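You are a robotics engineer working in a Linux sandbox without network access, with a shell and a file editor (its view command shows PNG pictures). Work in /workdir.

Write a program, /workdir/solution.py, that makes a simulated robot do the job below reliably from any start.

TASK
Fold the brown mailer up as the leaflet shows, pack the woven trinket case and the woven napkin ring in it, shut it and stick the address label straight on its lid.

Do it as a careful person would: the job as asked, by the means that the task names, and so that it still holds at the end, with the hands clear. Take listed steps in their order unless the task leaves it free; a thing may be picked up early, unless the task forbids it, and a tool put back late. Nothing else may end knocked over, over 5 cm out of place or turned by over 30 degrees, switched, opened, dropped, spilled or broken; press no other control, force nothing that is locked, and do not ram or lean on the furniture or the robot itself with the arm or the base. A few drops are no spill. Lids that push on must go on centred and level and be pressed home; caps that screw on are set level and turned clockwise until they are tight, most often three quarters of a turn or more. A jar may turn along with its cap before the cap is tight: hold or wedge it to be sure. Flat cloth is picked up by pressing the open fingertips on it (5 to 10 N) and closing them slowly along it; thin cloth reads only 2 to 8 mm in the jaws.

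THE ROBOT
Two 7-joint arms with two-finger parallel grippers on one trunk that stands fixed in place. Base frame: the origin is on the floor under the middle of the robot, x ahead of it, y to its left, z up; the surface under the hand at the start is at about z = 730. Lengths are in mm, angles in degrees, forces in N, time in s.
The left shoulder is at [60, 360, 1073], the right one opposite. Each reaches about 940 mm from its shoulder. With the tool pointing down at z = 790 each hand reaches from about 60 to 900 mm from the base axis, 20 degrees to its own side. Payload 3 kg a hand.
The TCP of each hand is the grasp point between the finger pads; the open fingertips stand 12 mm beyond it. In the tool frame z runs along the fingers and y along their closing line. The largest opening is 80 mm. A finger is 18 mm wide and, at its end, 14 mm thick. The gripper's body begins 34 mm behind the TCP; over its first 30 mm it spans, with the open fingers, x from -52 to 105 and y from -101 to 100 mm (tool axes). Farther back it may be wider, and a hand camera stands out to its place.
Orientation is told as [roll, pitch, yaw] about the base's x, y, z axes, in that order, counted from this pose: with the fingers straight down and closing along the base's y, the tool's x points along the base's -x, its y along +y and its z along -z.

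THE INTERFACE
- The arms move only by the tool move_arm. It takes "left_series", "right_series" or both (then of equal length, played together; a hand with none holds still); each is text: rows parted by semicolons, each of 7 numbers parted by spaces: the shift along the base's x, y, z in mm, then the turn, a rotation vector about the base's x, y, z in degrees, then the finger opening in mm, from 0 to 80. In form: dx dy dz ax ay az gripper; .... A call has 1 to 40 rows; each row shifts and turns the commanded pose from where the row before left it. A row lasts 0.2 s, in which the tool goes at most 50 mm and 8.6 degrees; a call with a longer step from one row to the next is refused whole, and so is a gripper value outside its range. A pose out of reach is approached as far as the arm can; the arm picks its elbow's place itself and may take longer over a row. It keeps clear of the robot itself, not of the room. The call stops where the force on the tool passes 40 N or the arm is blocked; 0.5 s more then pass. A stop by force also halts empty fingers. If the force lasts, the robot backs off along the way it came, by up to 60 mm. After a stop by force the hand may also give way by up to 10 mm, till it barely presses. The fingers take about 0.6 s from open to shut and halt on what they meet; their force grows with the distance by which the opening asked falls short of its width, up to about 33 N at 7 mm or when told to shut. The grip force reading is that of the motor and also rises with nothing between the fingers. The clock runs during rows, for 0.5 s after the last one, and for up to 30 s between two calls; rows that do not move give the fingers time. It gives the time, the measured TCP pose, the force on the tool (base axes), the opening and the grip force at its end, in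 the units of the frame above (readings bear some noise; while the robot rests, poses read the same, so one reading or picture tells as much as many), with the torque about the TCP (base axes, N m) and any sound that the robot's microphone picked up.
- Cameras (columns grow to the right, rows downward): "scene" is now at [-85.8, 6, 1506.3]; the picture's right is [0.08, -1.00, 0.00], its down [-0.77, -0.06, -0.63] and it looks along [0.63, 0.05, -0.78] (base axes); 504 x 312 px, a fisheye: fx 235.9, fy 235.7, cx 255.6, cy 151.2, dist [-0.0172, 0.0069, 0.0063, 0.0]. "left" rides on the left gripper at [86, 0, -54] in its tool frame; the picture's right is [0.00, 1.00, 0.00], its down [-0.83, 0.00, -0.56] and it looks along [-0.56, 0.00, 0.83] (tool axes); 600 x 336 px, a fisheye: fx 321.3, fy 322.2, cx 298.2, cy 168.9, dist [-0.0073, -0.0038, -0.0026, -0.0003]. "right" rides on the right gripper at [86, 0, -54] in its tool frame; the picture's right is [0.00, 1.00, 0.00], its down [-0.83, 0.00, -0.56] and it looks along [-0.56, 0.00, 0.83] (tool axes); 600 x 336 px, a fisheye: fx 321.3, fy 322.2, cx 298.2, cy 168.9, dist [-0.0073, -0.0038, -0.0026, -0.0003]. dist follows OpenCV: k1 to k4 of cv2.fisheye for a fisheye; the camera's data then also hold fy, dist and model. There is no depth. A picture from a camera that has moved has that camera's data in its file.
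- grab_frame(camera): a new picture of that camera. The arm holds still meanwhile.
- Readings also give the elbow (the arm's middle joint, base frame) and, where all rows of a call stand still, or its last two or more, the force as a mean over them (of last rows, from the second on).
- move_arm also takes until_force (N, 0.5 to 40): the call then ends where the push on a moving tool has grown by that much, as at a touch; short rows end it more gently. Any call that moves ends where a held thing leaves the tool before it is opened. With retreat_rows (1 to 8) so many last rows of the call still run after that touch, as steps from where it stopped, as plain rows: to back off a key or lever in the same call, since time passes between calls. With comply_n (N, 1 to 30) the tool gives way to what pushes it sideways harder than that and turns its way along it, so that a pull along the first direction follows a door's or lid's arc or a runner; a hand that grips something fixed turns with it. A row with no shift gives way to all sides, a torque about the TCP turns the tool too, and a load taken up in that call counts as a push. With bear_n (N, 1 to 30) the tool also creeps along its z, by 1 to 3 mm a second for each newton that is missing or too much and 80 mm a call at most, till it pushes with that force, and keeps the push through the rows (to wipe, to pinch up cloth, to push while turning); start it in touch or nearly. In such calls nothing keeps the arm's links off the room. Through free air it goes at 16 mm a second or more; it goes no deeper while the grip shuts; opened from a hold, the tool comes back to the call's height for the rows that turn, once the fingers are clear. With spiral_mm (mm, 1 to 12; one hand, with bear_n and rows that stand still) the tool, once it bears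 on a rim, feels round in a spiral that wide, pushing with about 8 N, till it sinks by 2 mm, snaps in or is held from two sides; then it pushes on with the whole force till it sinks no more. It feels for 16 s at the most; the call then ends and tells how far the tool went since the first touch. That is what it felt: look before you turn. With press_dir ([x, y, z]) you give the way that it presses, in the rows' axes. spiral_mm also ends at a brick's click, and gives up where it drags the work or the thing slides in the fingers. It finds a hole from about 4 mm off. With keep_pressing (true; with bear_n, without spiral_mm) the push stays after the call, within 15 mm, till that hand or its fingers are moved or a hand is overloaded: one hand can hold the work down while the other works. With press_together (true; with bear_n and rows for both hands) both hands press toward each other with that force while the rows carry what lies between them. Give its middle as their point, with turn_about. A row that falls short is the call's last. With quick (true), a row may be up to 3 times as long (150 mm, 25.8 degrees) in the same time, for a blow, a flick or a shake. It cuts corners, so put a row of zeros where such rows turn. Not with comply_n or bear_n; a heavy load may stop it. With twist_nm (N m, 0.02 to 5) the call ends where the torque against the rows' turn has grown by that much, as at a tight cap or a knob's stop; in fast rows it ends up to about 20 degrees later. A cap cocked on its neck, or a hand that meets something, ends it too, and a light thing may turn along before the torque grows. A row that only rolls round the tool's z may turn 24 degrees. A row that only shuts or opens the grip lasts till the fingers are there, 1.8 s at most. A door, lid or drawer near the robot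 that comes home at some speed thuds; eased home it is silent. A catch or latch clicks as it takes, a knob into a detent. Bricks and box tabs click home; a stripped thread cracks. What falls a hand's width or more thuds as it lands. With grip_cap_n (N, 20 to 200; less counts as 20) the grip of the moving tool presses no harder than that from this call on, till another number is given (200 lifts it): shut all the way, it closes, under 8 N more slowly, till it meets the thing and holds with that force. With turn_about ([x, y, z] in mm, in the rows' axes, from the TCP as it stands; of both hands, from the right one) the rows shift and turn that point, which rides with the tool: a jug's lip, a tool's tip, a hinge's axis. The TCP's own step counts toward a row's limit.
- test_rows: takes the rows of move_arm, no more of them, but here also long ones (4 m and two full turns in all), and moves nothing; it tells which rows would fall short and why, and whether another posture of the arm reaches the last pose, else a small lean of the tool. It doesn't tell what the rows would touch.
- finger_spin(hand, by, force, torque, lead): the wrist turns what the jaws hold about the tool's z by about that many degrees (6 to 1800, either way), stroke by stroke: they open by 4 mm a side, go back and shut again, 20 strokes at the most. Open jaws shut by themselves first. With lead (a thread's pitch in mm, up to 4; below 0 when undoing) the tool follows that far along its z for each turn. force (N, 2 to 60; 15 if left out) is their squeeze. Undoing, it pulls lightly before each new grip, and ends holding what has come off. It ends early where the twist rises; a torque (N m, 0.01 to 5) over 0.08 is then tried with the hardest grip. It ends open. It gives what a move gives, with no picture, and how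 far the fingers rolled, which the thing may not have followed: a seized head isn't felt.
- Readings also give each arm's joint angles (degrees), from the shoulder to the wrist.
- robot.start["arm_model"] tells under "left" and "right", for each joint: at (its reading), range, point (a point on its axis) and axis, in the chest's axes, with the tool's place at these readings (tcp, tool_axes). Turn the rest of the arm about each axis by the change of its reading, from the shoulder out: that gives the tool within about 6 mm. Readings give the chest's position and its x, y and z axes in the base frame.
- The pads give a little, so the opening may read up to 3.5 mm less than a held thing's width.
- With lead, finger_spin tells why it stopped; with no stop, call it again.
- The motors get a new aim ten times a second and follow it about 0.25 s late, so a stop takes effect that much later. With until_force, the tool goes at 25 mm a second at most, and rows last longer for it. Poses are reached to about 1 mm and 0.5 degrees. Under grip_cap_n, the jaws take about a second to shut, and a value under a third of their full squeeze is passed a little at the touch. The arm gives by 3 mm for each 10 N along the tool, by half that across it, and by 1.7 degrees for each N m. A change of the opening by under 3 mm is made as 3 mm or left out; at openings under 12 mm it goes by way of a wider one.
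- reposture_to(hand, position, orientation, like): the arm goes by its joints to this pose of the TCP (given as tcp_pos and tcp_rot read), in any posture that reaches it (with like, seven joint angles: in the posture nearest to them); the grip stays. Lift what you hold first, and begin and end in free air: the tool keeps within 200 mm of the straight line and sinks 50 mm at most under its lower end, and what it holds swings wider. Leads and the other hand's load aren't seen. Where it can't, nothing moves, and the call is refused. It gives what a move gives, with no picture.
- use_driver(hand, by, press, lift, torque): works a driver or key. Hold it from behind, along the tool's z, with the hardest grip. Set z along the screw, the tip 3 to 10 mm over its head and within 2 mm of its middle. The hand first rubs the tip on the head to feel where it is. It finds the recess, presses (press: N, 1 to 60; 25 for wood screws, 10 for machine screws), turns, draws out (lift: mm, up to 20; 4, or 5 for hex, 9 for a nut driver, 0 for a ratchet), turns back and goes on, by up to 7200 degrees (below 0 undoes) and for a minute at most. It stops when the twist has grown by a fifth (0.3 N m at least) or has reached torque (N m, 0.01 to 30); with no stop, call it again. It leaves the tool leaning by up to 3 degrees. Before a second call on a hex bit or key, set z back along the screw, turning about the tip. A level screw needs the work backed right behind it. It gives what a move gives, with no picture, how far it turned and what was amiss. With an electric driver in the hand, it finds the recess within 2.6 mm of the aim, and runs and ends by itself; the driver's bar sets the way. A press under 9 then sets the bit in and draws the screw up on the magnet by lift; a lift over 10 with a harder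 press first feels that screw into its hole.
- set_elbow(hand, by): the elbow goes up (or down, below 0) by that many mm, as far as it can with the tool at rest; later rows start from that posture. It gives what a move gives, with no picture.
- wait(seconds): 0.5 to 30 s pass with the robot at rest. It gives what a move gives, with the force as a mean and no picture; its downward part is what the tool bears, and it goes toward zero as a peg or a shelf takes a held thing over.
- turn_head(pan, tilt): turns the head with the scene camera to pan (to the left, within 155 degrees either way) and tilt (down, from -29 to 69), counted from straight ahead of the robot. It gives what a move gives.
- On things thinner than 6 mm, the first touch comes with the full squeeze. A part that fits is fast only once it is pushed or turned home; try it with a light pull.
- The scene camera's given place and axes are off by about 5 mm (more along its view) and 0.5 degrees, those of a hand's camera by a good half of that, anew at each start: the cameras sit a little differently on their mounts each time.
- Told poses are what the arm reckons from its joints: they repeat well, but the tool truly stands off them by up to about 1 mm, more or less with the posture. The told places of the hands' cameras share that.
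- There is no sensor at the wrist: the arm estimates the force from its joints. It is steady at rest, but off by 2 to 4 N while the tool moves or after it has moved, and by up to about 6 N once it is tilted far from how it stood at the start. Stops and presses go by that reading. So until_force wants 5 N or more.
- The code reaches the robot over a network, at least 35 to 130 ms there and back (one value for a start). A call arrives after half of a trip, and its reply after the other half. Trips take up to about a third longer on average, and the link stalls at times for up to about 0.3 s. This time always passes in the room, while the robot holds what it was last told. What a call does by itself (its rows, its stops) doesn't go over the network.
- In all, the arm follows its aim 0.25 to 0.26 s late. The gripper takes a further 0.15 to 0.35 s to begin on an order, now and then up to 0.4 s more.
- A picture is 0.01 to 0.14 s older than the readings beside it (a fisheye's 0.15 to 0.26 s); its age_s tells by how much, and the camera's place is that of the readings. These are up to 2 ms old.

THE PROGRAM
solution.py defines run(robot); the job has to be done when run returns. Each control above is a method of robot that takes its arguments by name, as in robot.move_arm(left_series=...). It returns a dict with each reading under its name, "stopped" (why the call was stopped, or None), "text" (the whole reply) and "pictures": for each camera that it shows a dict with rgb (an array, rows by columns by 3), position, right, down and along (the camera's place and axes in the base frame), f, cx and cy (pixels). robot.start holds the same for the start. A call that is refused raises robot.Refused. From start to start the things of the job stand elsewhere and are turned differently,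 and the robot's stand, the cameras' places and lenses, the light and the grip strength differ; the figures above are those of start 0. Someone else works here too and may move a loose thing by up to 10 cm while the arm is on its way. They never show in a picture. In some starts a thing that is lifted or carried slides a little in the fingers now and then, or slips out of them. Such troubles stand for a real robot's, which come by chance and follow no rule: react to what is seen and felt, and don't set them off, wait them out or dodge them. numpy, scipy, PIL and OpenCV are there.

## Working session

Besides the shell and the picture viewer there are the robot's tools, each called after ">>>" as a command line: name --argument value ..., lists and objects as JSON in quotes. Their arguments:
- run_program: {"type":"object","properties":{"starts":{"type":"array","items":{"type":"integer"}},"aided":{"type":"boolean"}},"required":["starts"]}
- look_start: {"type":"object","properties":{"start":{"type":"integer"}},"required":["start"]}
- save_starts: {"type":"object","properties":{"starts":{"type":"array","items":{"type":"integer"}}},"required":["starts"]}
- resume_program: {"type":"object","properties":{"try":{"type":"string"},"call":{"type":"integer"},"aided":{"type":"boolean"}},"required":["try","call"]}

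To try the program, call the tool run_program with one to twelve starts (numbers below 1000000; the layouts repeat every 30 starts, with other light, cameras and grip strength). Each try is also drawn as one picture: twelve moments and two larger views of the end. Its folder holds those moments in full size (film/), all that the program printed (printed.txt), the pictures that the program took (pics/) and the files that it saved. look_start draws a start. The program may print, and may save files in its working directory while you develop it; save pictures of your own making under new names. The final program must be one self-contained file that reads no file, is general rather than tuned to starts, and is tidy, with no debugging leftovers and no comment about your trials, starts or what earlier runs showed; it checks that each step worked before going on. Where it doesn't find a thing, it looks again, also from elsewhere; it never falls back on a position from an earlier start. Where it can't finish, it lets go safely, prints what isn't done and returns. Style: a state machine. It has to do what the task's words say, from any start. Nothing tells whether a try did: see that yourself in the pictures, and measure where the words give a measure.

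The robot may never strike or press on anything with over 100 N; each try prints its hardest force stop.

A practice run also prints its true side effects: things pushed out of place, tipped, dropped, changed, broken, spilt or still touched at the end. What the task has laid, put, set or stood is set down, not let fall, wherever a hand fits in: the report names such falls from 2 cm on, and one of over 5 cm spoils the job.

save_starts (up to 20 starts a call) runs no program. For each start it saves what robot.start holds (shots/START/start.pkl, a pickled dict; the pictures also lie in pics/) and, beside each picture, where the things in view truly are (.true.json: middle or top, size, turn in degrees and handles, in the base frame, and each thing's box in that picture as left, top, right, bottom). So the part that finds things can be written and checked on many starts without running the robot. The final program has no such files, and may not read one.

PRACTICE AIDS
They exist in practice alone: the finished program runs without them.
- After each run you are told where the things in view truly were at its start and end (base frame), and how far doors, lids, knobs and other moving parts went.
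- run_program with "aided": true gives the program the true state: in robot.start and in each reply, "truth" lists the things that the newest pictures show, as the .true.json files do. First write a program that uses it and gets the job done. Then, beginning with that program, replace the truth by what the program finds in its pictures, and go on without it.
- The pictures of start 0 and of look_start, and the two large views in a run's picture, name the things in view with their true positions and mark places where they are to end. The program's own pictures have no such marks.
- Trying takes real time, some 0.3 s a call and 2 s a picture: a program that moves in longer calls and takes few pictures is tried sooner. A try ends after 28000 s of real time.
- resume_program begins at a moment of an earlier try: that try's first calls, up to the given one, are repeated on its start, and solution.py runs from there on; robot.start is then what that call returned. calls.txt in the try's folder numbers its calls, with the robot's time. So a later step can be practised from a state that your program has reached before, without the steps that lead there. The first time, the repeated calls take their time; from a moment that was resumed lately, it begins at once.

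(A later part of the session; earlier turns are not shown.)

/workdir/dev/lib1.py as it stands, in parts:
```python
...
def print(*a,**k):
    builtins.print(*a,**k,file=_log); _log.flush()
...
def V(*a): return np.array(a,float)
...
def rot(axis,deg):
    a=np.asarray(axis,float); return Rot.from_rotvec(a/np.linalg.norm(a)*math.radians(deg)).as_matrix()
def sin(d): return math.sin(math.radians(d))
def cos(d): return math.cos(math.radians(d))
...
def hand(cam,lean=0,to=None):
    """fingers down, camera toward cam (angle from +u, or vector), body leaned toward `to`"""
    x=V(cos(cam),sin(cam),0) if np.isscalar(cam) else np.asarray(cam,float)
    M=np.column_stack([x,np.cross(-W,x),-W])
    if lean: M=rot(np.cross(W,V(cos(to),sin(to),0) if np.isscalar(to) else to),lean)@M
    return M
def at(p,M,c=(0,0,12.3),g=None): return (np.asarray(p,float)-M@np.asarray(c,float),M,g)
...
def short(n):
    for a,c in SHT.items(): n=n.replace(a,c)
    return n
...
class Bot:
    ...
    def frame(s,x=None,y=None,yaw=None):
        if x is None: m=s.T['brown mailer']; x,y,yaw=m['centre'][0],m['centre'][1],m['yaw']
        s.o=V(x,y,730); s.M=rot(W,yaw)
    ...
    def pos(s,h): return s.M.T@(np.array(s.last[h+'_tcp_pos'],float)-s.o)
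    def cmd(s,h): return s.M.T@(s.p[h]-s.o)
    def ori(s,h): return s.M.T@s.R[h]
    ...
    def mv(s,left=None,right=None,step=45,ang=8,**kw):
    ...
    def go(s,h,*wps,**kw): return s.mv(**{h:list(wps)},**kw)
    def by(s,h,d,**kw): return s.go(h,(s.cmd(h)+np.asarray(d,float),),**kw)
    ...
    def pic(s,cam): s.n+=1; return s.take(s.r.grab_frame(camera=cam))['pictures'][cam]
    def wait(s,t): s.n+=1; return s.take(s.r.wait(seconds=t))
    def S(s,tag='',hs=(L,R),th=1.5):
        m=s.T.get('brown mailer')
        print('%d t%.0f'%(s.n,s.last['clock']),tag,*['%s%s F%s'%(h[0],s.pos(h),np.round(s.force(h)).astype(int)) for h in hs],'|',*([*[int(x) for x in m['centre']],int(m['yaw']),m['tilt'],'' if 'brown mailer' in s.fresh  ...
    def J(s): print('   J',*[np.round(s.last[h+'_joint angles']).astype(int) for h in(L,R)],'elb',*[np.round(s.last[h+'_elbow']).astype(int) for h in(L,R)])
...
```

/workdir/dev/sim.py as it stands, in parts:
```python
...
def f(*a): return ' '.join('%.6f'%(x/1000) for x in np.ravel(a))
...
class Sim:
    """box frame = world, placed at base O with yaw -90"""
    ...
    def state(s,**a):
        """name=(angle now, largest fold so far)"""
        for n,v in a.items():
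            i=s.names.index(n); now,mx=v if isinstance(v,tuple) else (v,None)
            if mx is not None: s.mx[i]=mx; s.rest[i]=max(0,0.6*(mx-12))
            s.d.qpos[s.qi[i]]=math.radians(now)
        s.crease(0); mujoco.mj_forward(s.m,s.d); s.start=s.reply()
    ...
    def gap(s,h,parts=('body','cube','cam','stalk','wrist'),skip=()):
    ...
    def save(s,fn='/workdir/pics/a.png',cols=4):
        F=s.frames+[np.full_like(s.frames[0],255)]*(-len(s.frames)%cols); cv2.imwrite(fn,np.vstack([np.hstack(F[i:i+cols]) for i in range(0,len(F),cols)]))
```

>>> resume_program --try "030_start0" --call 50 --aided true

```text
start 0: the program ran to its end; ended at 163 s after 13 calls; force stops 0; side effects: order box front is still touched; order box right inner is still touched; picture: runs/032_start0/film.png
truly, at the start (base frame, mm): brown mailer middle [410.0, -30.0, 731.0], turned -84.0 degrees; woven trinket case middle [421.0, 275.0, 741.0], turned -167.0 degrees; brown mailer inside top [414.0, -30.0, 733.0], turned -84.0 degrees; woven napkin ring middle [534.0, 216.0, 740.0], turned 26.0 degrees; address label middle [689.0, -242.0, 805.0], turned -92.0 degrees; label feeder middle [732.0, -243.0, 767.0], turned -92.0 degrees; brown mailer right lid wing middle [578.0, -116.0, 731.0], turned to 0.0 degrees (shut 90.0, open 0.0); brown mailer right back ear middle [499.0, -134.0, 731.0], turned to 0.0 degrees (shut 90.0, open 0.0); brown mailer right inner wall middle [429.0, -214.0, 731.0], turned to -0.0 degrees (shut 90.0, open 0.0); brown mailer right wall top middle [425.0, -183.0, 731.0], turned to -0.0 degrees (shut 90.0, open 0.0); brown mailer right outer wall middle [422.0, -152.0, 731.0], turned to -0.0 degrees (shut 90.0, open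 0.0); brown mailer lid middle [567.0, -14.0, 731.0], turned to -0.0 degrees (shut 90.0, open 0.0); brown mailer tuck flap middle [642.0, -6.0, 731.0], turned to -0.0 degrees (shut 90.0, open 0.0); brown mailer back wall middle [489.0, -22.0, 731.0], turned to -0.0 degrees (shut 90.0, open 0.0); brown mailer right front ear middle [343.0, -150.0, 731.0], turned to -0.0 degrees (shut 90.0, open 0.0); brown mailer left lid wing middle [557.0, 88.0, 731.0], turned to 0.0 degrees (shut 90.0, open 0.0)
truly, at the end (base frame, mm): brown mailer middle [493.0, -41.0, 732.0], turned -90.0 degrees; woven trinket case middle [421.0, 275.0, 741.0], turned -167.0 degrees; brown mailer inside top [497.0, -41.0, 733.0], turned -90.0 degrees; woven napkin ring middle [534.0, 216.0, 740.0], turned 26.0 degrees; brown mailer right outer wall middle [493.0, -135.0, 760.0], turned to 89.1 degrees (shut 90.0, open 0.0); brown mailer right inner wall middle [493.0, -122.0, 765.0], turned to 104.4 degrees (shut 90.0, open 0.0); brown mailer right front ear middle [463.0, -131.0, 759.0], turned to 89.4 degrees (shut 90.0, open 0.0); brown mailer right wall top middle [493.0, -132.0, 790.0], turned to 61.1 degrees (shut 90.0, open 0.0); brown mailer right back ear middle [526.0, -131.0, 762.0], turned to 89.2 degrees (shut 90.0, open 0.0); brown mailer left front ear middle [441.0, 71.0, 759.0], turned to -0.0 degrees (shut 90.0, open 0.0); brown mailer front wall middle [441.0, -41.0, 760.0], turned to 88.9 degrees (shut 90.0, open 0.0); brown mailer left outer wall middle [492.0, 81.0, 732.0], turned to 0.5 degrees (shut 90.0, open 0.0); brown mailer left wall top middle [492.0, 113.0, 732.0], turned to -0.0 degrees (shut 90.0, open 0.0); brown mailer back wall middle [548.0, -41.0, 760.0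], turned to 81.6 degrees (shut 90.0, open 0.0); brown mailer left back ear middle [548.0, 71.0, 758.0], turned to 0.3 degrees (shut 90.0, open 0.0); brown mailer left inner wall middle [492.0, 144.0, 733.0], turned to -0.0 degrees (shut 90.0, open 0.0)
truly, parts that move: brown mailer right lid wing turns from 90 (shut) to 0 (open) degrees: 0 at the start, 0 to 0 on the way, 0 at the end; brown mailer right back ear turns from 90 (shut) to 0 (open) degrees: 0 at the start, 0 to 89.9 on the way, 89.2 at the end; brown mailer right inner wall turns from 90 (shut) to 0 (open) degrees: -0 at the start, -0 to 122.5 on the way, 104.4 at the end; brown mailer right wall top turns from 90 (shut) to 0 (open) degrees: -0 at the start, -0 to 71.7 on the way, 61.1 at the end; brown mailer right outer wall turns from 90 (shut) to 0 (open) degrees: -0 at the start, -0 to 90.4 on the way, 89.1 at the end; brown mailer lid turns from 90 (shut) to 0 (open) degrees: -0 at the start, -0 to 0.2 on the way, 0.2 at the end; brown mailer tuck flap turns from 90 (shut) to 0 (open) degrees: -0 at the start, -0 to -0 on the way, -0 at the end; brown mailer back wall turns from 90 (shut) to 0 (open) degrees: -0 at the start, -0 to 81.6 on the way, 81.6 at the end
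```

```bash
cd /workdir; ./dev/L 220 1
```

```text
16:24:18
== 032_start0
1 t115 press gap 20.9 r[85.2 -1.4 30. ] F[ -5 -10  24] | 494 -42 731 -89 0  back=74 front=88 RbackEar=89 RfrontEar=89 Rinner=116 Router=90 Rtop=47
2 t121 jaws gap 20.5 r[84.9 -0.6 30. ] F[-8 -3 20] | 494 -42 731 -89 0  back=76 front=88 RbackEar=89 RfrontEar=89 Rinner=115 Router=90 Rtop=50
3 t127 jaws gap 17.3 r[86.5 -0.5 29.5] F[-6 -2 21] | 494 -41 731 -89 0  back=77 front=88 RbackEar=89 RfrontEar=89 Rinner=115 Router=90 Rtop=54
4 t133 jaws gap 14.0 r[87.3 -0.3 28.9] F[-4 -2 19] | 494 -41 731 -89 0  back=79 front=88 RbackEar=90 RfrontEar=90 Rinner=112 Router=90 Rtop=61
5 t138 u gap 12.6 r[87.5 -0.3 28.5] F[-1 -1 19] | 494 -40 731 -89 0  back=80 front=88 RbackEar=90 RfrontEar=90 Rinner=111 Router=90 Rtop=65
   !! ['stopped in row 10 (right hand): the held thing left the tool; the commanded pose is now the measured one'] [ 37.1  28.   -6.9 137.   10.6  15.1  20.5]
6 t141 u gap 11.9 r[87.1 -0.5 28.5] F[ 1 -1  2] | 494 -40 732 -89 0  back=80 front=88 RbackEar=90 RfrontEar=90 Rinner=109 Router=90 Rtop=68
7 t146 w gap 11.5 r[88.4 -1.1 28.3] F[-1 -5 21] | 493 -41 732 -90 0  back=81 front=89 RbackEar=90 RfrontEar=90 Rinner=108 Router=90 Rtop=69
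8 t150 w gap 11.5 r[88.4 -1.5 28.1] F[ 3 -9 21] | 493 -41 731 -90 0  back=81 front=89 RbackEar=90 RfrontEar=90 Rinner=107 Router=90 Rtop=70
9 t155 v gap 11.5 r[88.5  1.8 27.8] F[ 0  2 16] | 495 -40 731 -89 0  back=82 front=88 RbackEar=90 RfrontEar=90 Rinner=107 Router=90 Rtop=70
10 t160 v gap 11.9 r[88.3  2.  27.8] F[-2  2 16] | 495 -40 732 -89 0  back=82 front=89 RbackEar=89 RfrontEar=90 Rinner=107 Router=90 Rtop=71
11 t161 shut gap 9.0 r[89.2  1.6 28.1] F[ 2  0 24] | 495 -40 732 -89 0  back=82 front=89 RbackEar=90 RfrontEar=90 Rinner=108 Router=90 Rtop=72
13 t163 open gap 30.2 r[89.6 -1.8 31.9] F[ 0 -1  0] | 493 -41 732 -90 0  back=82 front=89 RbackEar=89 RfrontEar=89 Rinner=104 Router=89 Rtop=61
```

```bash
cd /workdir/dev; cat > e28.py <<'E'
def main(b):
    b.frame(491.5,-39,-90); no=lambda t:0
    b.g[L]=0; v0=b.pos(L)[1]+0.5
    M=rot(U,-4)@hand(0,8,0)
    def P(v,w,g=None,u=78): return (V(u,v0+v,w),M,g)
    b.go(R,P(0,120,64,150),P(24,100),P(24,45)); b.pic('scene'); b.S('above'); b.J()
    b.go(R,P(24,20),until_force=6); b.S('touch'); print(b.last['right_torque'])
    w=b.pos(R)[2]
    b.go(R,P(24,w-3)); b.S('press')
    for v,d in((18,3.3),(12,4),(6,5.3),(0,7)):
        b.go(R,P(v,w-d),step=3); b.S('drag')
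    b.go(R,(None,None,0)); b.S('pinch'); print(b.last['right_finger_gap'],b.last['right_torque'])
    b.pic('right')
    b.go(L,(None,None,50)); b.by(L,(-30,0,80)); b.go(L,at((-230,0,120),hand(180,10,180))); b.pic('scene'); b.S('Loff')
    b.wait(10); b.S('wait')
    p,M=b.cmd(R),b.ori(R); piv=V(93.3,0,0)
    for a in(4,8,12,6,0):
        T=rot(Vv,a); b.go(R,(piv+T@(p-piv),T@M),ang=1.5); b.pic('scene'); b.S('tilt %d'%a); print([(short(n),t['centre']) for n,t in b.T.items() if 'left inner' in n])
    b.go(L,at((-150,0,150),hand(180,10,180))); b.pic('left')
E
cat lib1.py sB.py sC.py e28.py > ../solution.py
```

```text
(no output)
```

>>> resume_program --try "029_start0" --call 30 --aided true

```text
start 0: the program ran to its end; ended at 108 s after 27 calls; force stops 0; side effects: order box front is still touched; order box right front ear is still touched; picture: runs/033_start0/film.png
truly, at the start (base frame, mm): brown mailer middle [410.0, -30.0, 731.0], turned -84.0 degrees; woven trinket case middle [421.0, 275.0, 741.0], turned -167.0 degrees; brown mailer inside top [414.0, -30.0, 733.0], turned -84.0 degrees; woven napkin ring middle [534.0, 216.0, 740.0], turned 26.0 degrees; address label middle [689.0, -242.0, 805.0], turned -92.0 degrees; label feeder middle [732.0, -243.0, 767.0], turned -92.0 degrees; brown mailer right lid wing middle [578.0, -116.0, 731.0], turned to 0.0 degrees (shut 90.0, open 0.0); brown mailer right back ear middle [499.0, -134.0, 731.0], turned to 0.0 degrees (shut 90.0, open 0.0); brown mailer right inner wall middle [429.0, -214.0, 731.0], turned to -0.0 degrees (shut 90.0, open 0.0); brown mailer right wall top middle [425.0, -183.0, 731.0], turned to -0.0 degrees (shut 90.0, open 0.0); brown mailer right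 outer wall middle [422.0, -152.0, 731.0], turned to -0.0 degrees (shut 90.0, open 0.0); brown mailer lid middle [567.0, -14.0, 731.0], turned to -0.0 degrees (shut 90.0, open 0.0); brown mailer tuck flap middle [642.0, -6.0, 731.0], turned to -0.0 degrees (shut 90.0, open 0.0); brown mailer back wall middle [489.0, -22.0, 731.0], turned to -0.0 degrees (shut 90.0, open 0.0); brown mailer right front ear middle [343.0, -150.0, 731.0], turned to -0.0 degrees (shut 90.0, open 0.0); brown mailer left lid wing middle [557.0, 88.0, 731.0], turned to 0.0 degrees (shut 90.0, open 0.0)
truly, at the end (base frame, mm): brown mailer middle [496.0, -47.0, 732.0], turned -98.0 degrees; woven trinket case middle [421.0, 275.0, 741.0], turned -167.0 degrees; brown mailer inside top [500.0, -48.0, 734.0], turned -98.0 degrees; woven napkin ring middle [534.0, 216.0, 740.0], turned 26.0 degrees; brown mailer right front ear middle [455.0, -131.0, 759.0], turned to 93.0 degrees (shut 90.0, open 0.0); brown mailer right outer wall middle [479.0, -168.0, 732.0], turned to 1.2 degrees (shut 90.0, open 0.0); brown mailer front wall middle [445.0, -40.0, 760.0], turned to 90.0 degrees (shut 90.0, open 0.0); brown mailer right back ear middle [517.0, -146.0, 762.0], turned to 76.9 degrees (shut 90.0, open 0.0); brown mailer right wall top middle [474.0, -199.0, 732.0], turned to -0.0 degrees (shut 90.0, open 0.0); brown mailer right inner wall middle [469.0, -230.0, 733.0], turned to -0.0 degrees (shut 90.0, open 0.0); brown mailer left lid wing middle [582.0, 44.0, 838.0], turned to 0.3 degrees (shut 90.0, open 0.0); brown mailer back wall middle [552.0, -55.0, 760.0], turned to 79.4 degrees (shut 90.0, open 0.0); brown mailer right lid wing middle [552.0, -160.0, 837.0], turned to -0.4 degrees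 (shut 90.0, open 0.0); brown mailer left front ear middle [462.0, 72.0, 760.0], turned to -0.0 degrees (shut 90.0, open 0.0); brown mailer lid middle [567.0, -58.0, 837.0], turned to -0.2 degrees (shut 90.0, open 0.0); brown mailer left wall top middle [519.0, 105.0, 734.0], turned to -0.0 degrees (shut 90.0, open 0.0)
truly, parts that move: brown mailer right lid wing turns from 90 (shut) to 0 (open) degrees: 0 at the start, -0.4 to 0 on the way, -0.4 at the end; brown mailer right back ear turns from 90 (shut) to 0 (open) degrees: 0 at the start, 0 to 85.7 on the way, 76.9 at the end; brown mailer right inner wall turns from 90 (shut) to 0 (open) degrees: -0 at the start, -0 to -0 on the way, -0 at the end; brown mailer right wall top turns from 90 (shut) to 0 (open) degrees: -0 at the start, -0 to -0 on the way, -0 at the end; brown mailer right outer wall turns from 90 (shut) to 0 (open) degrees: -0 at the start, -0 to 11.8 on the way, 1.2 at the end; brown mailer lid turns from 90 (shut) to 0 (open) degrees: -0 at the start, -0.2 to -0 on the way, -0.2 at the end; brown mailer tuck flap turns from 90 (shut) to 0 (open) degrees: -0 at the start, -0 to -0 on the way, -0 at the end; brown mailer back wall turns from 90 (shut) to 0 (open) degrees: -0 at the start, -0 to 89.3 on the way, 79.4 at the end
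```

```bash
cd /workdir; ./dev/L 220 1
```

```text
16:30:42
== 033_start0
2 t74 above l[-69.  -53.1  40.3] F[1 1 7] r[ 78.  -28.1  44.7] F[0 0 2] | 491 -39 732 -90 0  back=70 front=89 RbackEar=77 RfrontEar=87
   J [  9  31  25 138 -24   9 -36] [ 22  24   8 140  20  16 -79] elb [ 278  290 1306] [ 242 -272 1329]
3 t75 touch l[-69.2 -53.4  40.4] F[0 2 2] r[ 77.5 -27.8  32.3] F[ 0 -1  2] | 491 -39 732 -90 0  back=68 front=89 RbackEar=77 RfrontEar=87
[0.16, -0.19, 0.29]
4 t76 press l[-69.1 -53.2  40.8] F[0 2 3] r[ 78.4 -28.3  31.4] F[-1 -1  5] | 491 -39 732 -90 0  back=70 front=89 RbackEar=74 RfrontEar=87
5 t77 drag l[-69.  -53.2  40.7] F[0 1 2] r[ 78.7 -34.4  30.8] F[0 2 6] | 491 -39 732 -90 0  back=74 front=89 RbackEar=74 RfrontEar=87
6 t78 drag l[-69.  -53.2  40.7] F[-1  1  2] r[ 78.3 -39.6  30.3] F[1 1 6] | 491 -39 732 -90 0  back=79 front=89 RbackEar=75 RfrontEar=87
7 t79 drag l[-69.  -53.2  40.7] F[0 1 2] r[ 78.9 -46.1  28.9] F[0 1 6] | 491 -39 732 -90 0  back=84 front=89 RbackEar=75 RfrontEar=87
8 t80 drag l[-69.  -53.2  40.7] F[0 2 2] r[ 78.4 -51.7  27.6] F[0 1 7] | 491 -39 732 -90 0  back=89 front=89 RbackEar=76 RfrontEar=87
9 t86 pinch l[-69.4 -53.9  40.3] F[-2 -1  1] r[ 78.2 -49.9  29.7] F[ 1  4 10] | 487 -41 732 -92 0  back=81 front=90 RbackEar=80 RfrontEar=87
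19.1 [-0.11, -0.46, 0.3]
14 t90 Loff l[-231.7   -0.8  132.2] F[1 1 0] r[ 77.8 -51.1  30. ] F[ 1  1 10] | 489 -41 732 -93 0  back=81 front=90 RbackEar=84 RfrontEar=88
15 t100 wait l[-231.8   -0.9  132.2] F[0 1 0] r[ 77.7 -51.3  30.2] F[ 0  1 11] | 489 -42 732 -94 0  back=81 front=90 RbackEar=84 RfrontEar=88
17 t102 tilt 4 l[-231.8   -0.9  132.2] F[ 0  1 -1] r[ 79.6 -51.5  31. ] F[-1  0 13] | 490 -42 738 -94 4  back=81 front=90 RbackEar=85 RfrontEar=89 Router=4.2
[('Linner', [502.0, 142.0, 751.0])]
19 t103 tilt 8 l[-231.9   -1.   132.3] F[ 1  1 -1] r[ 81.9 -51.6  31.8] F[-3 -3 13] | 489 -43 744 -94 8  back=81 front=90 RbackEar=85 RfrontEar=89 Router=7.9
[('Linner', [502.0, 140.0, 770.0])]
21 t104 tilt 12 l[-231.6   -0.9  132.3] F[ 0  1 -1] r[ 83.6 -51.6  32.5] F[-1 -2 12] | 490 -44 750 -94 12  back=81 front=90 RbackEar=86 RfrontEar=89 Router=12
[('Linner', [502.0, 137.0, 788.0])]
23 t106 tilt 6 l[-231.8   -1.   132.3] F[-1  2  0] r[ 81.1 -51.6  31.6] F[ 1 -2 13] | 490 -43 742 -94 6  back=81 front=90 RbackEar=86 RfrontEar=89 Router=6.4
[('Linner', [502.0, 141.0, 763.0])]
25 t107 tilt 0 l[-231.9   -0.9  132.2] F[-1  2 -1] r[ 78.2 -51.2  30.3] F[ 2  1 14] | 496 -46 732 -98 0  back=79 front=90 RbackEar=77 RfrontEar=92
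[('Linner', [521.0, 137.0, 734.0])]
```

```bash
cd /workdir/dev; cat > sC.py <<'E'
def side_hand(s,cam,lean=0,to=0):
    return hand(cam,lean,to) if s>0 else hand(180-cam,lean,180-to)
def fing(M,d,g,z=12.3,y=7):
    """point of the finger that lies toward d"""
    return V(0,np.sign(M[:,1]@np.asarray(d,float))*(g/2+y),z)
def frontear(b,h,s,snap,top=120):
    m=V(s,1,1); M=side_hand(s,0,20,0); c=fing(M,Vv,80)
    P=lambda a,r=32,w=26:at(m*V(90+r*cos(a),-51.5+r*sin(a),w),M,c)
    b.go(h,at(m*V(150,-85,110),M,c,80),at(m*V(124,-82,26),M,c)); snap('fe0')
    b.go(h,*[P(a) for a in range(-40,41,20)],*[P(a) for a in np.linspace(60,top,4)],P(127),P(134),step=10); b.S('fe132')
    b.wait(5)
    b.go(h,*[P(a) for a in(100,80,60)],at(m*V(135,-25,30),M,c),step=15); b.S('out'); snap('out')
def backear(b,h,s,snap,back=77,g=36):
    m=V(s,1,1); y=np.sign(side_hand(s,0)[1,1])
    def P(a,rad=33,w=27):
        M=side_hand(s,np.interp(a,[0,50,100,135],[0,-28,-55,-80]),np.interp(a,[70,135],[36,10]),np.interp(a,[25,100],[0,-25]))
        return at(m*(V(90,51.5+w/math.tan(math.radians(back)),w)+V(cos(a),-sin(a),0)*rad),M,V(0,y*(g/2+7),12.3),g)
    p=P(-30,42); d=m*V(45,0,10)
    b.go(h,(p[0]+d,p[1],g)); snap('be')
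    b.go(h,p,P(-15,36),step=10); b.S('be0'); snap('be0')
    for A in((0,15,30,45),(60,75),(90,100),(110,120),(128,135),(140,145)):
        b.go(h,*[P(e) for e in A],step=10); b.S('be%d'%A[-1]); snap('be%d'%A[-1])
    b.wait(5); b.S('held')
    b.go(h,*[P(e) for e in(125,100,80,60,45)],step=15); b.S('back'); snap('back')
    b.by(h,m*V(50,0,20)); b.S('out')
def sidewall(b,h,s,snap,v0=-10):
    m=V(s,1,1)
    M=side_hand(s,-90); f=lambda g:fing(M,-s*U,g,y=0)
    b.go(h,at(m*V(235,v0,110),M,f(50),50),at(m*V(200,v0,62),M,f(50))); b.S('turned'); snap('turned')
    P=lambda u,w,g=50:at(m*V(u,v0,w),M,f(g),g)
    b.go(h,P(170,72),P(140,88),P(115,95),step=10); b.S('vert'); snap('vert')
    b.go(h,P(95,98),P(75,92),step=8); b.S('r1'); snap('r1')
    b.go(h,P(60,80,70),P(52,64,70),step=8); b.S('r2'); snap('r2')
    b.go(h,P(49,50,70),P(50,35,66),step=5); b.S('r3'); snap('r3')
    b.go(h,P(56,26,56),P(66,22,38),step=5); b.S('r4'); snap('r4')
    b.go(h,P(76,20,22),step=5); b.S('r5'); snap('r5')
    b.go(h,P(85.2,20,9),step=3); b.S('r6'); snap('r6')
def liftflap(b,h,s,snap):
    o=L if h==R else R; m=V(s,1,1); M=side_hand(s,0,25,0); c=V(-9,0,12.3)
    home=(b.cmd(o),b.ori(o)); p=b.pos(o); v1=-25
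    b.mv(**{o:[(p+V(0,0,45),)],h:[at(m*V(240,v1,80),M,c,0),at(m*V(225,v1,12),M,c)]}); snap('lift')
    b.go(h,at(m*V(203,v1,12),M,c),step=8); b.S('under')
    b.go(o,home,step=5,ang=1.5); b.S('down'); snap('down')
    b.go(h,*[at(m*V(93.3+r*cos(a),v1,1.4+r*sin(a)),M,c) for a,r in((10,104),(20,100),(35,97),(50,95),(65,95),(78,95),(86,95))],step=10); b.S('up'); snap('up')
    b.go(h,at(m*V(170,v1,105),M,c),at(m*V(220,v1,120),M,c))
E
cat > t4.py <<'E'
from lib1 import *
from sim import Sim
exec(open('sC.py').read())
r=Sim(); r.state(front=(90,90),back=(70,140))
def put(h,w): r.put(h,r.O+r.B@w[0],r.B@w[1],w[2])
put(L,at((-70,-51.5,28),hand(180,10,180),g=2.9)); r.state()
b=Bot(r); b.frame(); b.go(L,(None,None,0)); b.by(L,(0,0,-5))
def snap(t): r.snap(-50,40,tag=t,sc=1.3,c=(50,0,70)); print('   gap',r.gap(R))
backear(b,R,1,snap); r.save()
E
time python3 t4.py
```

```text
   gap (20.6, 'cube-Rwing')
4 t7 be0 l[-72.1 -51.5  38.2] F[ 0  0 10] r[132.2  42.3  37.1] F[0 1 0] | 520 0 731 -90 0  RbackEar=3.8 back=78 front=90
   gap (4.5, 'cube-Rwing')
   !! ['HIT rcube-Rwing'] []
5 t9 be45 l[-72.5 -51.7  37.7] F[-1 -1  9] r[112.5  11.3  41.5] F[4 2 0] | 519 0 731 -90 0  RbackEar=55 back=88 front=90
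   gap (3.3, 'cube-Rwing')
6 t10 be75 l[-72.6 -51.7  37.4] F[-2 -1  8] r[91.4  5.1 43.1] F[4 1 0] | 519 0 731 -90 0  RbackEar=92 back=88 front=90
   gap (6.2, 'cube-Rwing')
   !! ['HIT lid-rcube Rwing-rbody'] []
7 t11 be100 l[-72.7 -51.6  37.2] F[-2 -1  7] r[70.7  8.5 43.7] F[4 0 1] | 520 0 731 -89 0  RbackEar=120 Rwing=-1.7 back=87 front=90
   gap (0.0, 'body-Rwing')
   !! ['HIT Rwing-rbody lid-rcube'] []
8 t12 be120 l[-72.6 -51.6  37. ] F[-2  0  6] r[54.8 18.4 44.2] F[ 3 -1  2] | 520 0 731 -89 0  RbackEar=137 back=77 front=90
   gap (4.0, 'body-lcube')
   !! ['HIT lid-rcube'] []
9 t13 be135 l[-73.1 -51.4  36.9] F[-3  0  6] r[45.2 28.7 43.2] F[ 3 -1  2] | 520 1 731 -89 0  RbackEar=147 back=70 front=89
   gap (3.5, 'body-lbody')
   !! ['HIT lid-rcube'] []
10 t14 be145 l[-73.  -51.3  36.7] F[-3  1  5] r[41.5 33.  42.7] F[ 3 -1  0] | 521 1 731 -89 0  RbackEar=154 back=67 front=89
   gap (0.7, 'body-lbody')
11 t19 held l[-72.8 -51.3  36.2] F[-2  1  4] r[41.2 33.  42.6] F[ 2 -1  0] | 521 1 731 -89 0  RbackEar=153 back=67 front=89
   !! ['HIT lcube-rbody'] []
12 t22 back l[-72.5 -51.5  36. ] F[-1  0  3] r[111.3  10.7  41.6] F[0 0 0] | 520 1 731 -89 0  RbackEar=90 back=71 front=90
   gap (16.2, 'body-RfrontEar')
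13 t23 out l[-72.5 -51.5  36. ] F[-1  0  3] r[161.3  10.8  61.6] F[0 0 0] | 520 1 731 -89 0  RbackEar=90 back=71 front=90
real	0m9.569s
user	0m9.317s
sys	0m0.180s
```

View /workdir/pics/a.png

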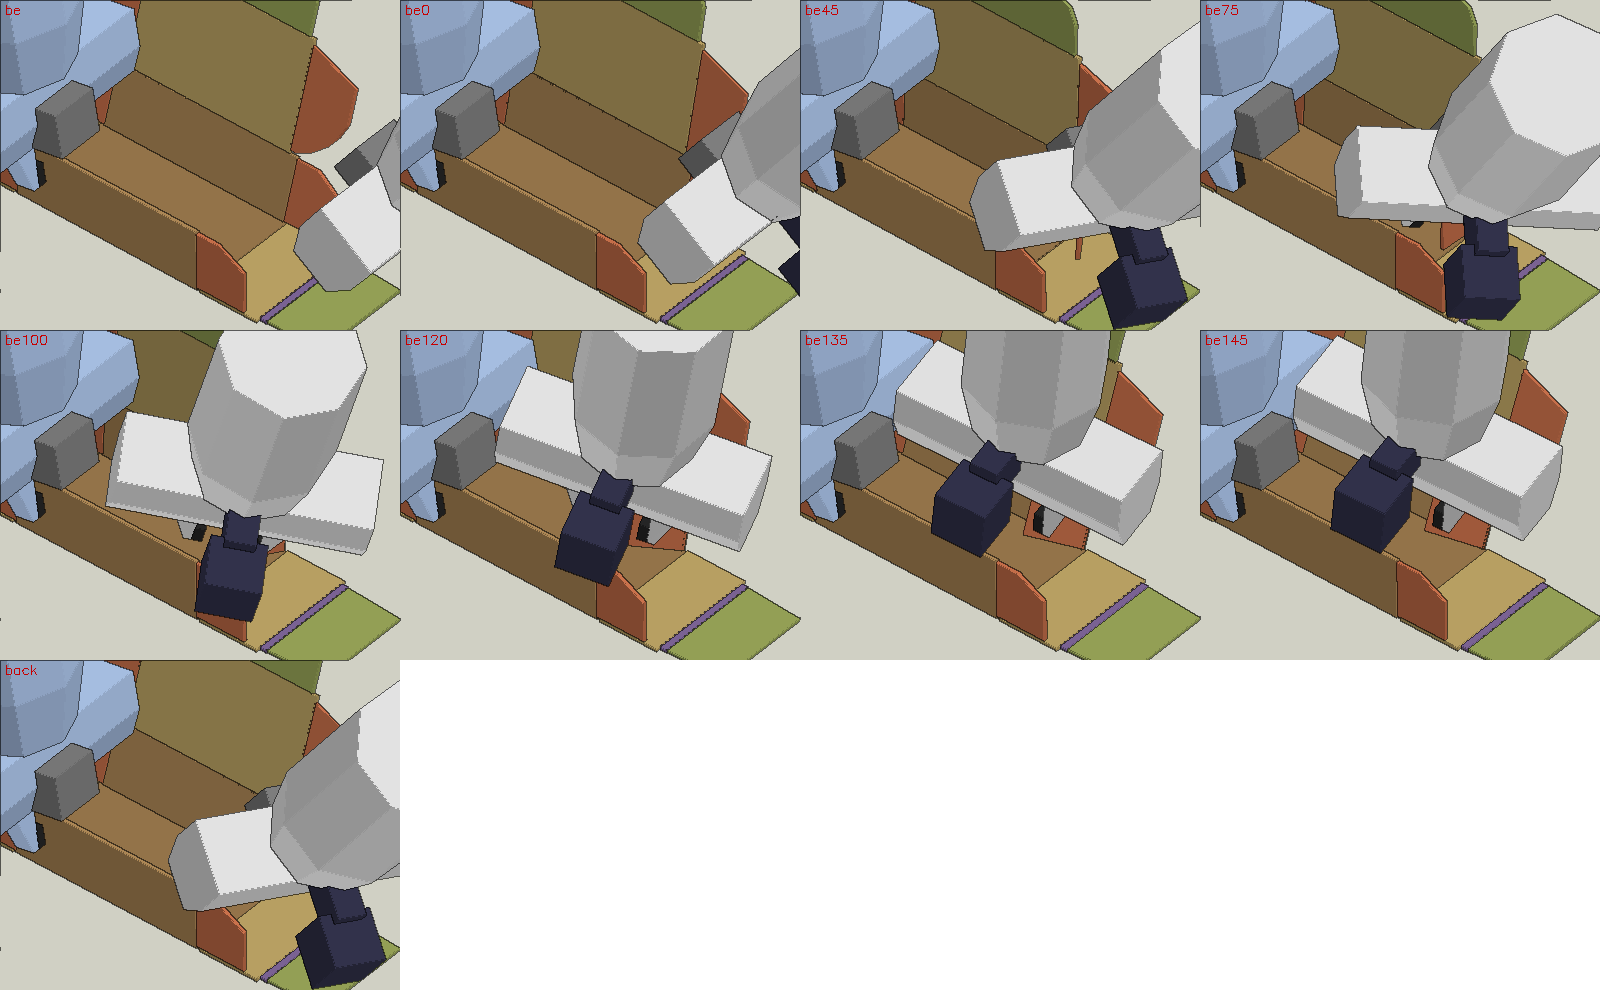

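```bash
cd /workdir/dev; python3 - <<'E'
s=open('sC.py').read()
a=s.index('def backear'); z=s.index('def sidewall')
new='''def backear(b,h,s,snap,back=77,g=36):
    m=V(s,1,1); y=np.sign(side_hand(s,0)[1,1])
    def P(a,rad=33,w=27):
        M=side_hand(s,np.interp(a,[0,50,100],[0,-28,-45]),36,np.interp(a,[25,100],[0,-20]))
        return at(m*(V(90,51.5+w/math.tan(math.radians(back)),w)+V(cos(a),-sin(a),0)*rad),M,V(0,y*(g/2+7),12.3),g)
    p=P(-30,42); d=m*V(45,0,10)
    b.go(h,(p[0]+d,p[1],g)); snap('be')
    b.go(h,p,P(-15,36),*[P(e) for e in range(0,101,15)],P(100),step=10); b.S('be100'); snap('be100')
    M=side_hand(s,-80,12,-50); Q=lambda u,v,w=27:at(m*V(u,v,w),M,g=0)
    b.go(h,P(70),P(40),(P(40)[0]+m*V(45,0,10),),Q(165,20,32)); b.S('turn'); snap('turn')
    b.go(h,Q(140,20),Q(105,18),step=12); b.S('q0'); snap('q0')
    for q in((88,22),(80,28),(75,34),(73,39)):
        b.go(h,Q(*q),step=6); b.S('q'); snap('q')
    b.wait(5); b.S('held')
    b.go(h,Q(85,24),Q(105,18),Q(150,18),step=20); b.S('out'); snap('out')
def takeover(b,h,s,snap,v0,u=70):
    o=L if h==R else R; M=side_hand(s,0,10,0); P=lambda u,w,g=None:(V(s*u,v0,w),M,g)
    b.go(h,P(130,120,40),P(u+10,95)); b.go(h,P(u,39),step=20); b.go(h,(None,None,0)); b.by(h,(0,0,-2.5)); b.S('pinch %.1f'%b.last[h+'_finger_gap'])
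    b.go(o,(None,None,40)); b.by(o,(-s*12,0,70)); b.S('free')
def palmhold(b,h,s,snap,v0,u=76):
    o=L if h==R else R; M=rot(U,-4)@side_hand(s,0)
    P=lambda v,w,g=None,u=u:(V(s*u,v0+v,w),M,g)
    b.go(h,P(0,120,64,150),P(24,100),P(24,40)); b.S('above'); snap('above')
    b.go(h,P(24,29),step=3); b.S('press')
    b.go(h,P(18,28.7),P(12,28),P(6,26.7),P(0,24.5),step=3); b.S('drag')
    b.go(h,(None,None,0)); b.S('pinch %.1f'%b.last[h+'_finger_gap']); snap('pinch')
    b.go(o,(None,None,40)); b.by(o,(-s*12,0,70)); b.S('free')
'''
open('sC.py','w').write(s[:a]+new+s[z:])
E
time python3 t4.py
```

```text
   gap (20.6, 'cube-Rwing')
   !! ['HIT rcube-Rwing'] []
4 t10 be100 l[-72.6 -51.7  37.5] F[-2 -1  8] r[76.5  4.7 43.1] F[4 1 0] | 519 0 731 -90 0  RbackEar=119 back=88 front=90
   gap (2.3, 'body-Rwing')
5 t13 turn l[-72.4 -51.7  36.9] F[-1 -1  6] r[166.6  18.   44. ] F[0 0 0] | 520 0 731 -89 0  RbackEar=60 back=81 front=90
   gap (12.6, 'cube-Rwing')
6 t15 q0 l[-72.4 -51.7  36.7] F[-1 -1  5] r[107.2  16.1  39.1] F[2 0 0] | 520 0 731 -89 0  RbackEar=97 back=80 front=90
   gap (1.0, 'cube-Rwing')
   !! ['HIT rcube-Rwing'] []
7 t16 q l[-72.4 -51.6  36.5] F[-1  0  5] r[90.5 19.9 39.1] F[3 0 0] | 520 0 731 -89 0  RbackEar=120 back=78 front=90
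   gap (1.4, 'cube-Rwing')
   !! ['HIT rcube-Rwing'] []
8 t17 q l[-72.4 -51.5  36.4] F[-1  0  4] r[82.4 25.7 39.2] F[ 3 -1  0] | 520 0 731 -89 0  RbackEar=134 back=74 front=90
   gap (3.4, 'cube-Rwing')
   !! ['HIT rcube-Rwing'] []
9 t17 q l[-72.4 -51.4  36.3] F[-1  0  4] r[77.4 31.6 39.1] F[ 2 -1  0] | 520 1 731 -89 0  RbackEar=144 back=70 front=90
   gap (2.3, 'cube-Rwing')
10 t18 q l[-72.4 -51.3  36.3] F[-1  1  4] r[75.2 36.5 39.1] F[ 2 -2  0] | 521 1 731 -89 0  RbackEar=149 back=66 front=89
   gap (3.7, 'cube-lid')
11 t23 held l[-72.4 -51.2  35.9] F[-1  1  3] r[75.  36.6 39.3] F[ 1 -1  1] | 521 1 731 -89 0  RbackEar=149 back=66 front=89
12 t25 out l[-72.4 -51.4  35.8] F[-1  0  2] r[151.6  16.   39. ] F[0 0 0] | 520 1 731 -89 0  RbackEar=87 back=70 front=89
   gap (20.3, 'cube-Rwing')
real	0m9.908s
user	0m9.840s
sys	0m0.142s
```

```bash
cd /workdir/dev; python3 - <<'E'
s=open('sC.py').read()
a=s.index('def liftflap'); z=s.index('def takeover') if s.index('def takeover')>a else len(s)
new='''def liftflap(b,h,s,snap):
    o=L if h==R else R; m=V(s,1,1); M=side_hand(s,0,25,0); c=V(-9,0,12.3)
    p,N=b.cmd(o),b.ori(o); piv=m*V(-93.3,0,0); v1=-15
    tilt=lambda a:(piv+rot(Vv,-s*a)@(p-piv),rot(Vv,-s*a)@N)
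    b.go(h,at(m*V(250,v1,90),M,c,0))
    b.mv(**{o:[tilt(a) for a in(1.5,3,4.5,6,7.5,9)],h:[at(m*V(230,v1,12),M,c)]},step=15); b.S('lift'); snap('lift')
    b.go(h,at(m*V(203,v1,12),M,c),step=8); b.S('under')
    b.go(o,*[tilt(a) for a in(7.5,6,4.5,3,1.5,0)]); b.S('down'); snap('down')
    b.go(h,*[at(m*V(93.3+r*cos(a),v1,1.4+r*sin(a)),M,c) for a,r in((10,104),(20,100),(35,97),(50,95),(65,95),(78,95),(86,95))],step=10); b.S('up'); snap('up')
    b.go(h,at(m*V(170,v1,105),M,c),at(m*V(220,v1,120),M,c))
'''
open('sC.py','w').write(s[:a]+new+s[z:])
E
cat > e29.py <<'E'
def main(b):
    b.frame(491.5,-39,-90); no=lambda t:0
    b.g[L]=0; v0=-52.5; b.by(L,(0,0,-1.5))
    backear(b,R,1,no); b.J()
    frontear(b,R,1,no)
    takeover(b,R,1,no,v0); b.J(); b.pic('right')
    b.go(L,at((-200,-20,130),side_hand(-1,0,20,0))); b.pic('scene'); b.S('')
    backear(b,L,-1,no); b.J()
    frontear(b,L,-1,no); b.J()
    palmhold(b,L,-1,no,v0); b.J(); b.pic('left')
    liftflap(b,R,1,no)
    sidewall(b,R,1,no)
    M=side_hand(1,-90)
    for w,g in((16,10),(13,10),(10,10),(10,0)):
        b.go(R,at((89.9,-10,w),M,g=g),(None,),(None,),step=2); b.S('press %d %.1f'%(w,b.last['right_finger_gap']))
    b.pic('right')
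    b.go(R,at((89.9,-10,18),M,g=30),(None,),(None,)); b.S('open')
    b.by(R,(0,0,70)); b.S('up'); b.pic('right'); b.pic('left')
E
cat lib1.py sB.py sC.py e29.py > ../solution.py
```

```text
(no output)
```

>>> resume_program --try "029_start0" --call 15 --aided true

```text
start 0: the program ran to its end; ended at 170 s after 68 calls; force stops 0; side effects: order box front is still touched; picture: runs/034_start0/film.png
truly, at the start (base frame, mm): brown mailer middle [410.0, -30.0, 731.0], turned -84.0 degrees; woven trinket case middle [421.0, 275.0, 741.0], turned -167.0 degrees; brown mailer inside top [414.0, -30.0, 733.0], turned -84.0 degrees; woven napkin ring middle [534.0, 216.0, 740.0], turned 26.0 degrees; address label middle [689.0, -242.0, 805.0], turned -92.0 degrees; label feeder middle [732.0, -243.0, 767.0], turned -92.0 degrees; brown mailer right lid wing middle [578.0, -116.0, 731.0], turned to 0.0 degrees (shut 90.0, open 0.0); brown mailer right back ear middle [499.0, -134.0, 731.0], turned to 0.0 degrees (shut 90.0, open 0.0); brown mailer right inner wall middle [429.0, -214.0, 731.0], turned to -0.0 degrees (shut 90.0, open 0.0); brown mailer right wall top middle [425.0, -183.0, 731.0], turned to -0.0 degrees (shut 90.0, open 0.0); brown mailer right outer wall middle [422.0, -152.0, 731.0], turned to -0.0 degrees (shut 90.0, open 0.0); brown mailer lid middle [567.0, -14.0, 731.0], turned to -0.0 degrees (shut 90.0, open 0.0); brown mailer tuck flap middle [642.0, -6.0, 731.0], turned to -0.0 degrees (shut 90.0, open 0.0); brown mailer back wall middle [489.0, -22.0, 731.0], turned to -0.0 degrees (shut 90.0, open 0.0); brown mailer right front ear middle [343.0, -150.0, 731.0], turned to -0.0 degrees (shut 90.0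, open 0.0); brown mailer left lid wing middle [557.0, 88.0, 731.0], turned to 0.0 degrees (shut 90.0, open 0.0)
truly, at the end (base frame, mm): brown mailer middle [490.0, -39.0, 732.0], turned -90.0 degrees; woven trinket case middle [421.0, 275.0, 741.0], turned -167.0 degrees; brown mailer inside top [494.0, -39.0, 733.0], turned -90.0 degrees; woven napkin ring middle [520.0, 206.0, 740.0], turned 21.0 degrees; brown mailer left front ear middle [463.0, 51.0, 757.0], turned to 88.4 degrees (shut 90.0, open 0.0); brown mailer right inner wall middle [490.0, -143.0, 795.0], turned to 64.9 degrees (shut 90.0, open 0.0); brown mailer right wall top middle [490.0, -168.0, 780.0], turned to 38.1 degrees (shut 90.0, open 0.0); brown mailer left outer wall middle [490.0, 83.0, 732.0], turned to 0.6 degrees (shut 90.0, open 0.0); brown mailer right front ear middle [462.0, -129.0, 758.0], turned to 89.0 degrees (shut 90.0, open 0.0); brown mailer front wall middle [440.0, -39.0, 760.0], turned to 92.7 degrees (shut 90.0, open 0.0); brown mailer right outer wall middle [490.0, -150.0, 754.0], turned to 51.4 degrees (shut 90.0, open 0.0); brown mailer right lid wing middle [561.0, -142.0, 837.0], turned to -0.7 degrees (shut 90.0, open 0.0); brown mailer left back ear middle [525.0, 56.0, 762.0], turned to 75.5 degrees (shut 90.0, open 0.0); brown mailer left wall top middle [490.0, 115.0, 732.0], turned to -0.0 degrees (shut 90.0, open 0.0); brown mailer lid middle [561.0, -39.0, 837.0], turned to 0.1 degrees (shut 90.0, open 0.0); brown mailer left inner wall middle [491.0, 146.0, 732.0], turned to -0.0 degrees (shut 90.0, open 0.0)
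truly, parts that move: brown mailer right lid wing turns from 90 (shut) to 0 (open) degrees: 0 at the start, -0.8 to 0.6 on the way, -0.7 at the end; brown mailer right back ear turns from 90 (shut) to 0 (open) degrees: 0 at the start, 0 to 146.5 on the way, 85.7 at the end; brown mailer right inner wall turns from 90 (shut) to 0 (open) degrees: -0 at the start, -0 to 111.4 on the way, 64.9 at the end; brown mailer right wall top turns from 90 (shut) to 0 (open) degrees: -0 at the start, -0 to 72.9 on the way, 38.1 at the end; brown mailer right outer wall turns from 90 (shut) to 0 (open) degrees: -0 at the start, -1 to 90.4 on the way, 51.4 at the end; brown mailer lid turns from 90 (shut) to 0 (open) degrees: -0 at the start, -0 to 6.1 on the way, 0.1 at the end; brown mailer tuck flap turns from 90 (shut) to 0 (open) degrees: -0 at the start, -0 to -0 on the way, 0 at the end; brown mailer back wall turns from 90 (shut) to 0 (open) degrees: -0 at the start, -0 to 138.7 on the way, 79.7 at the end
```

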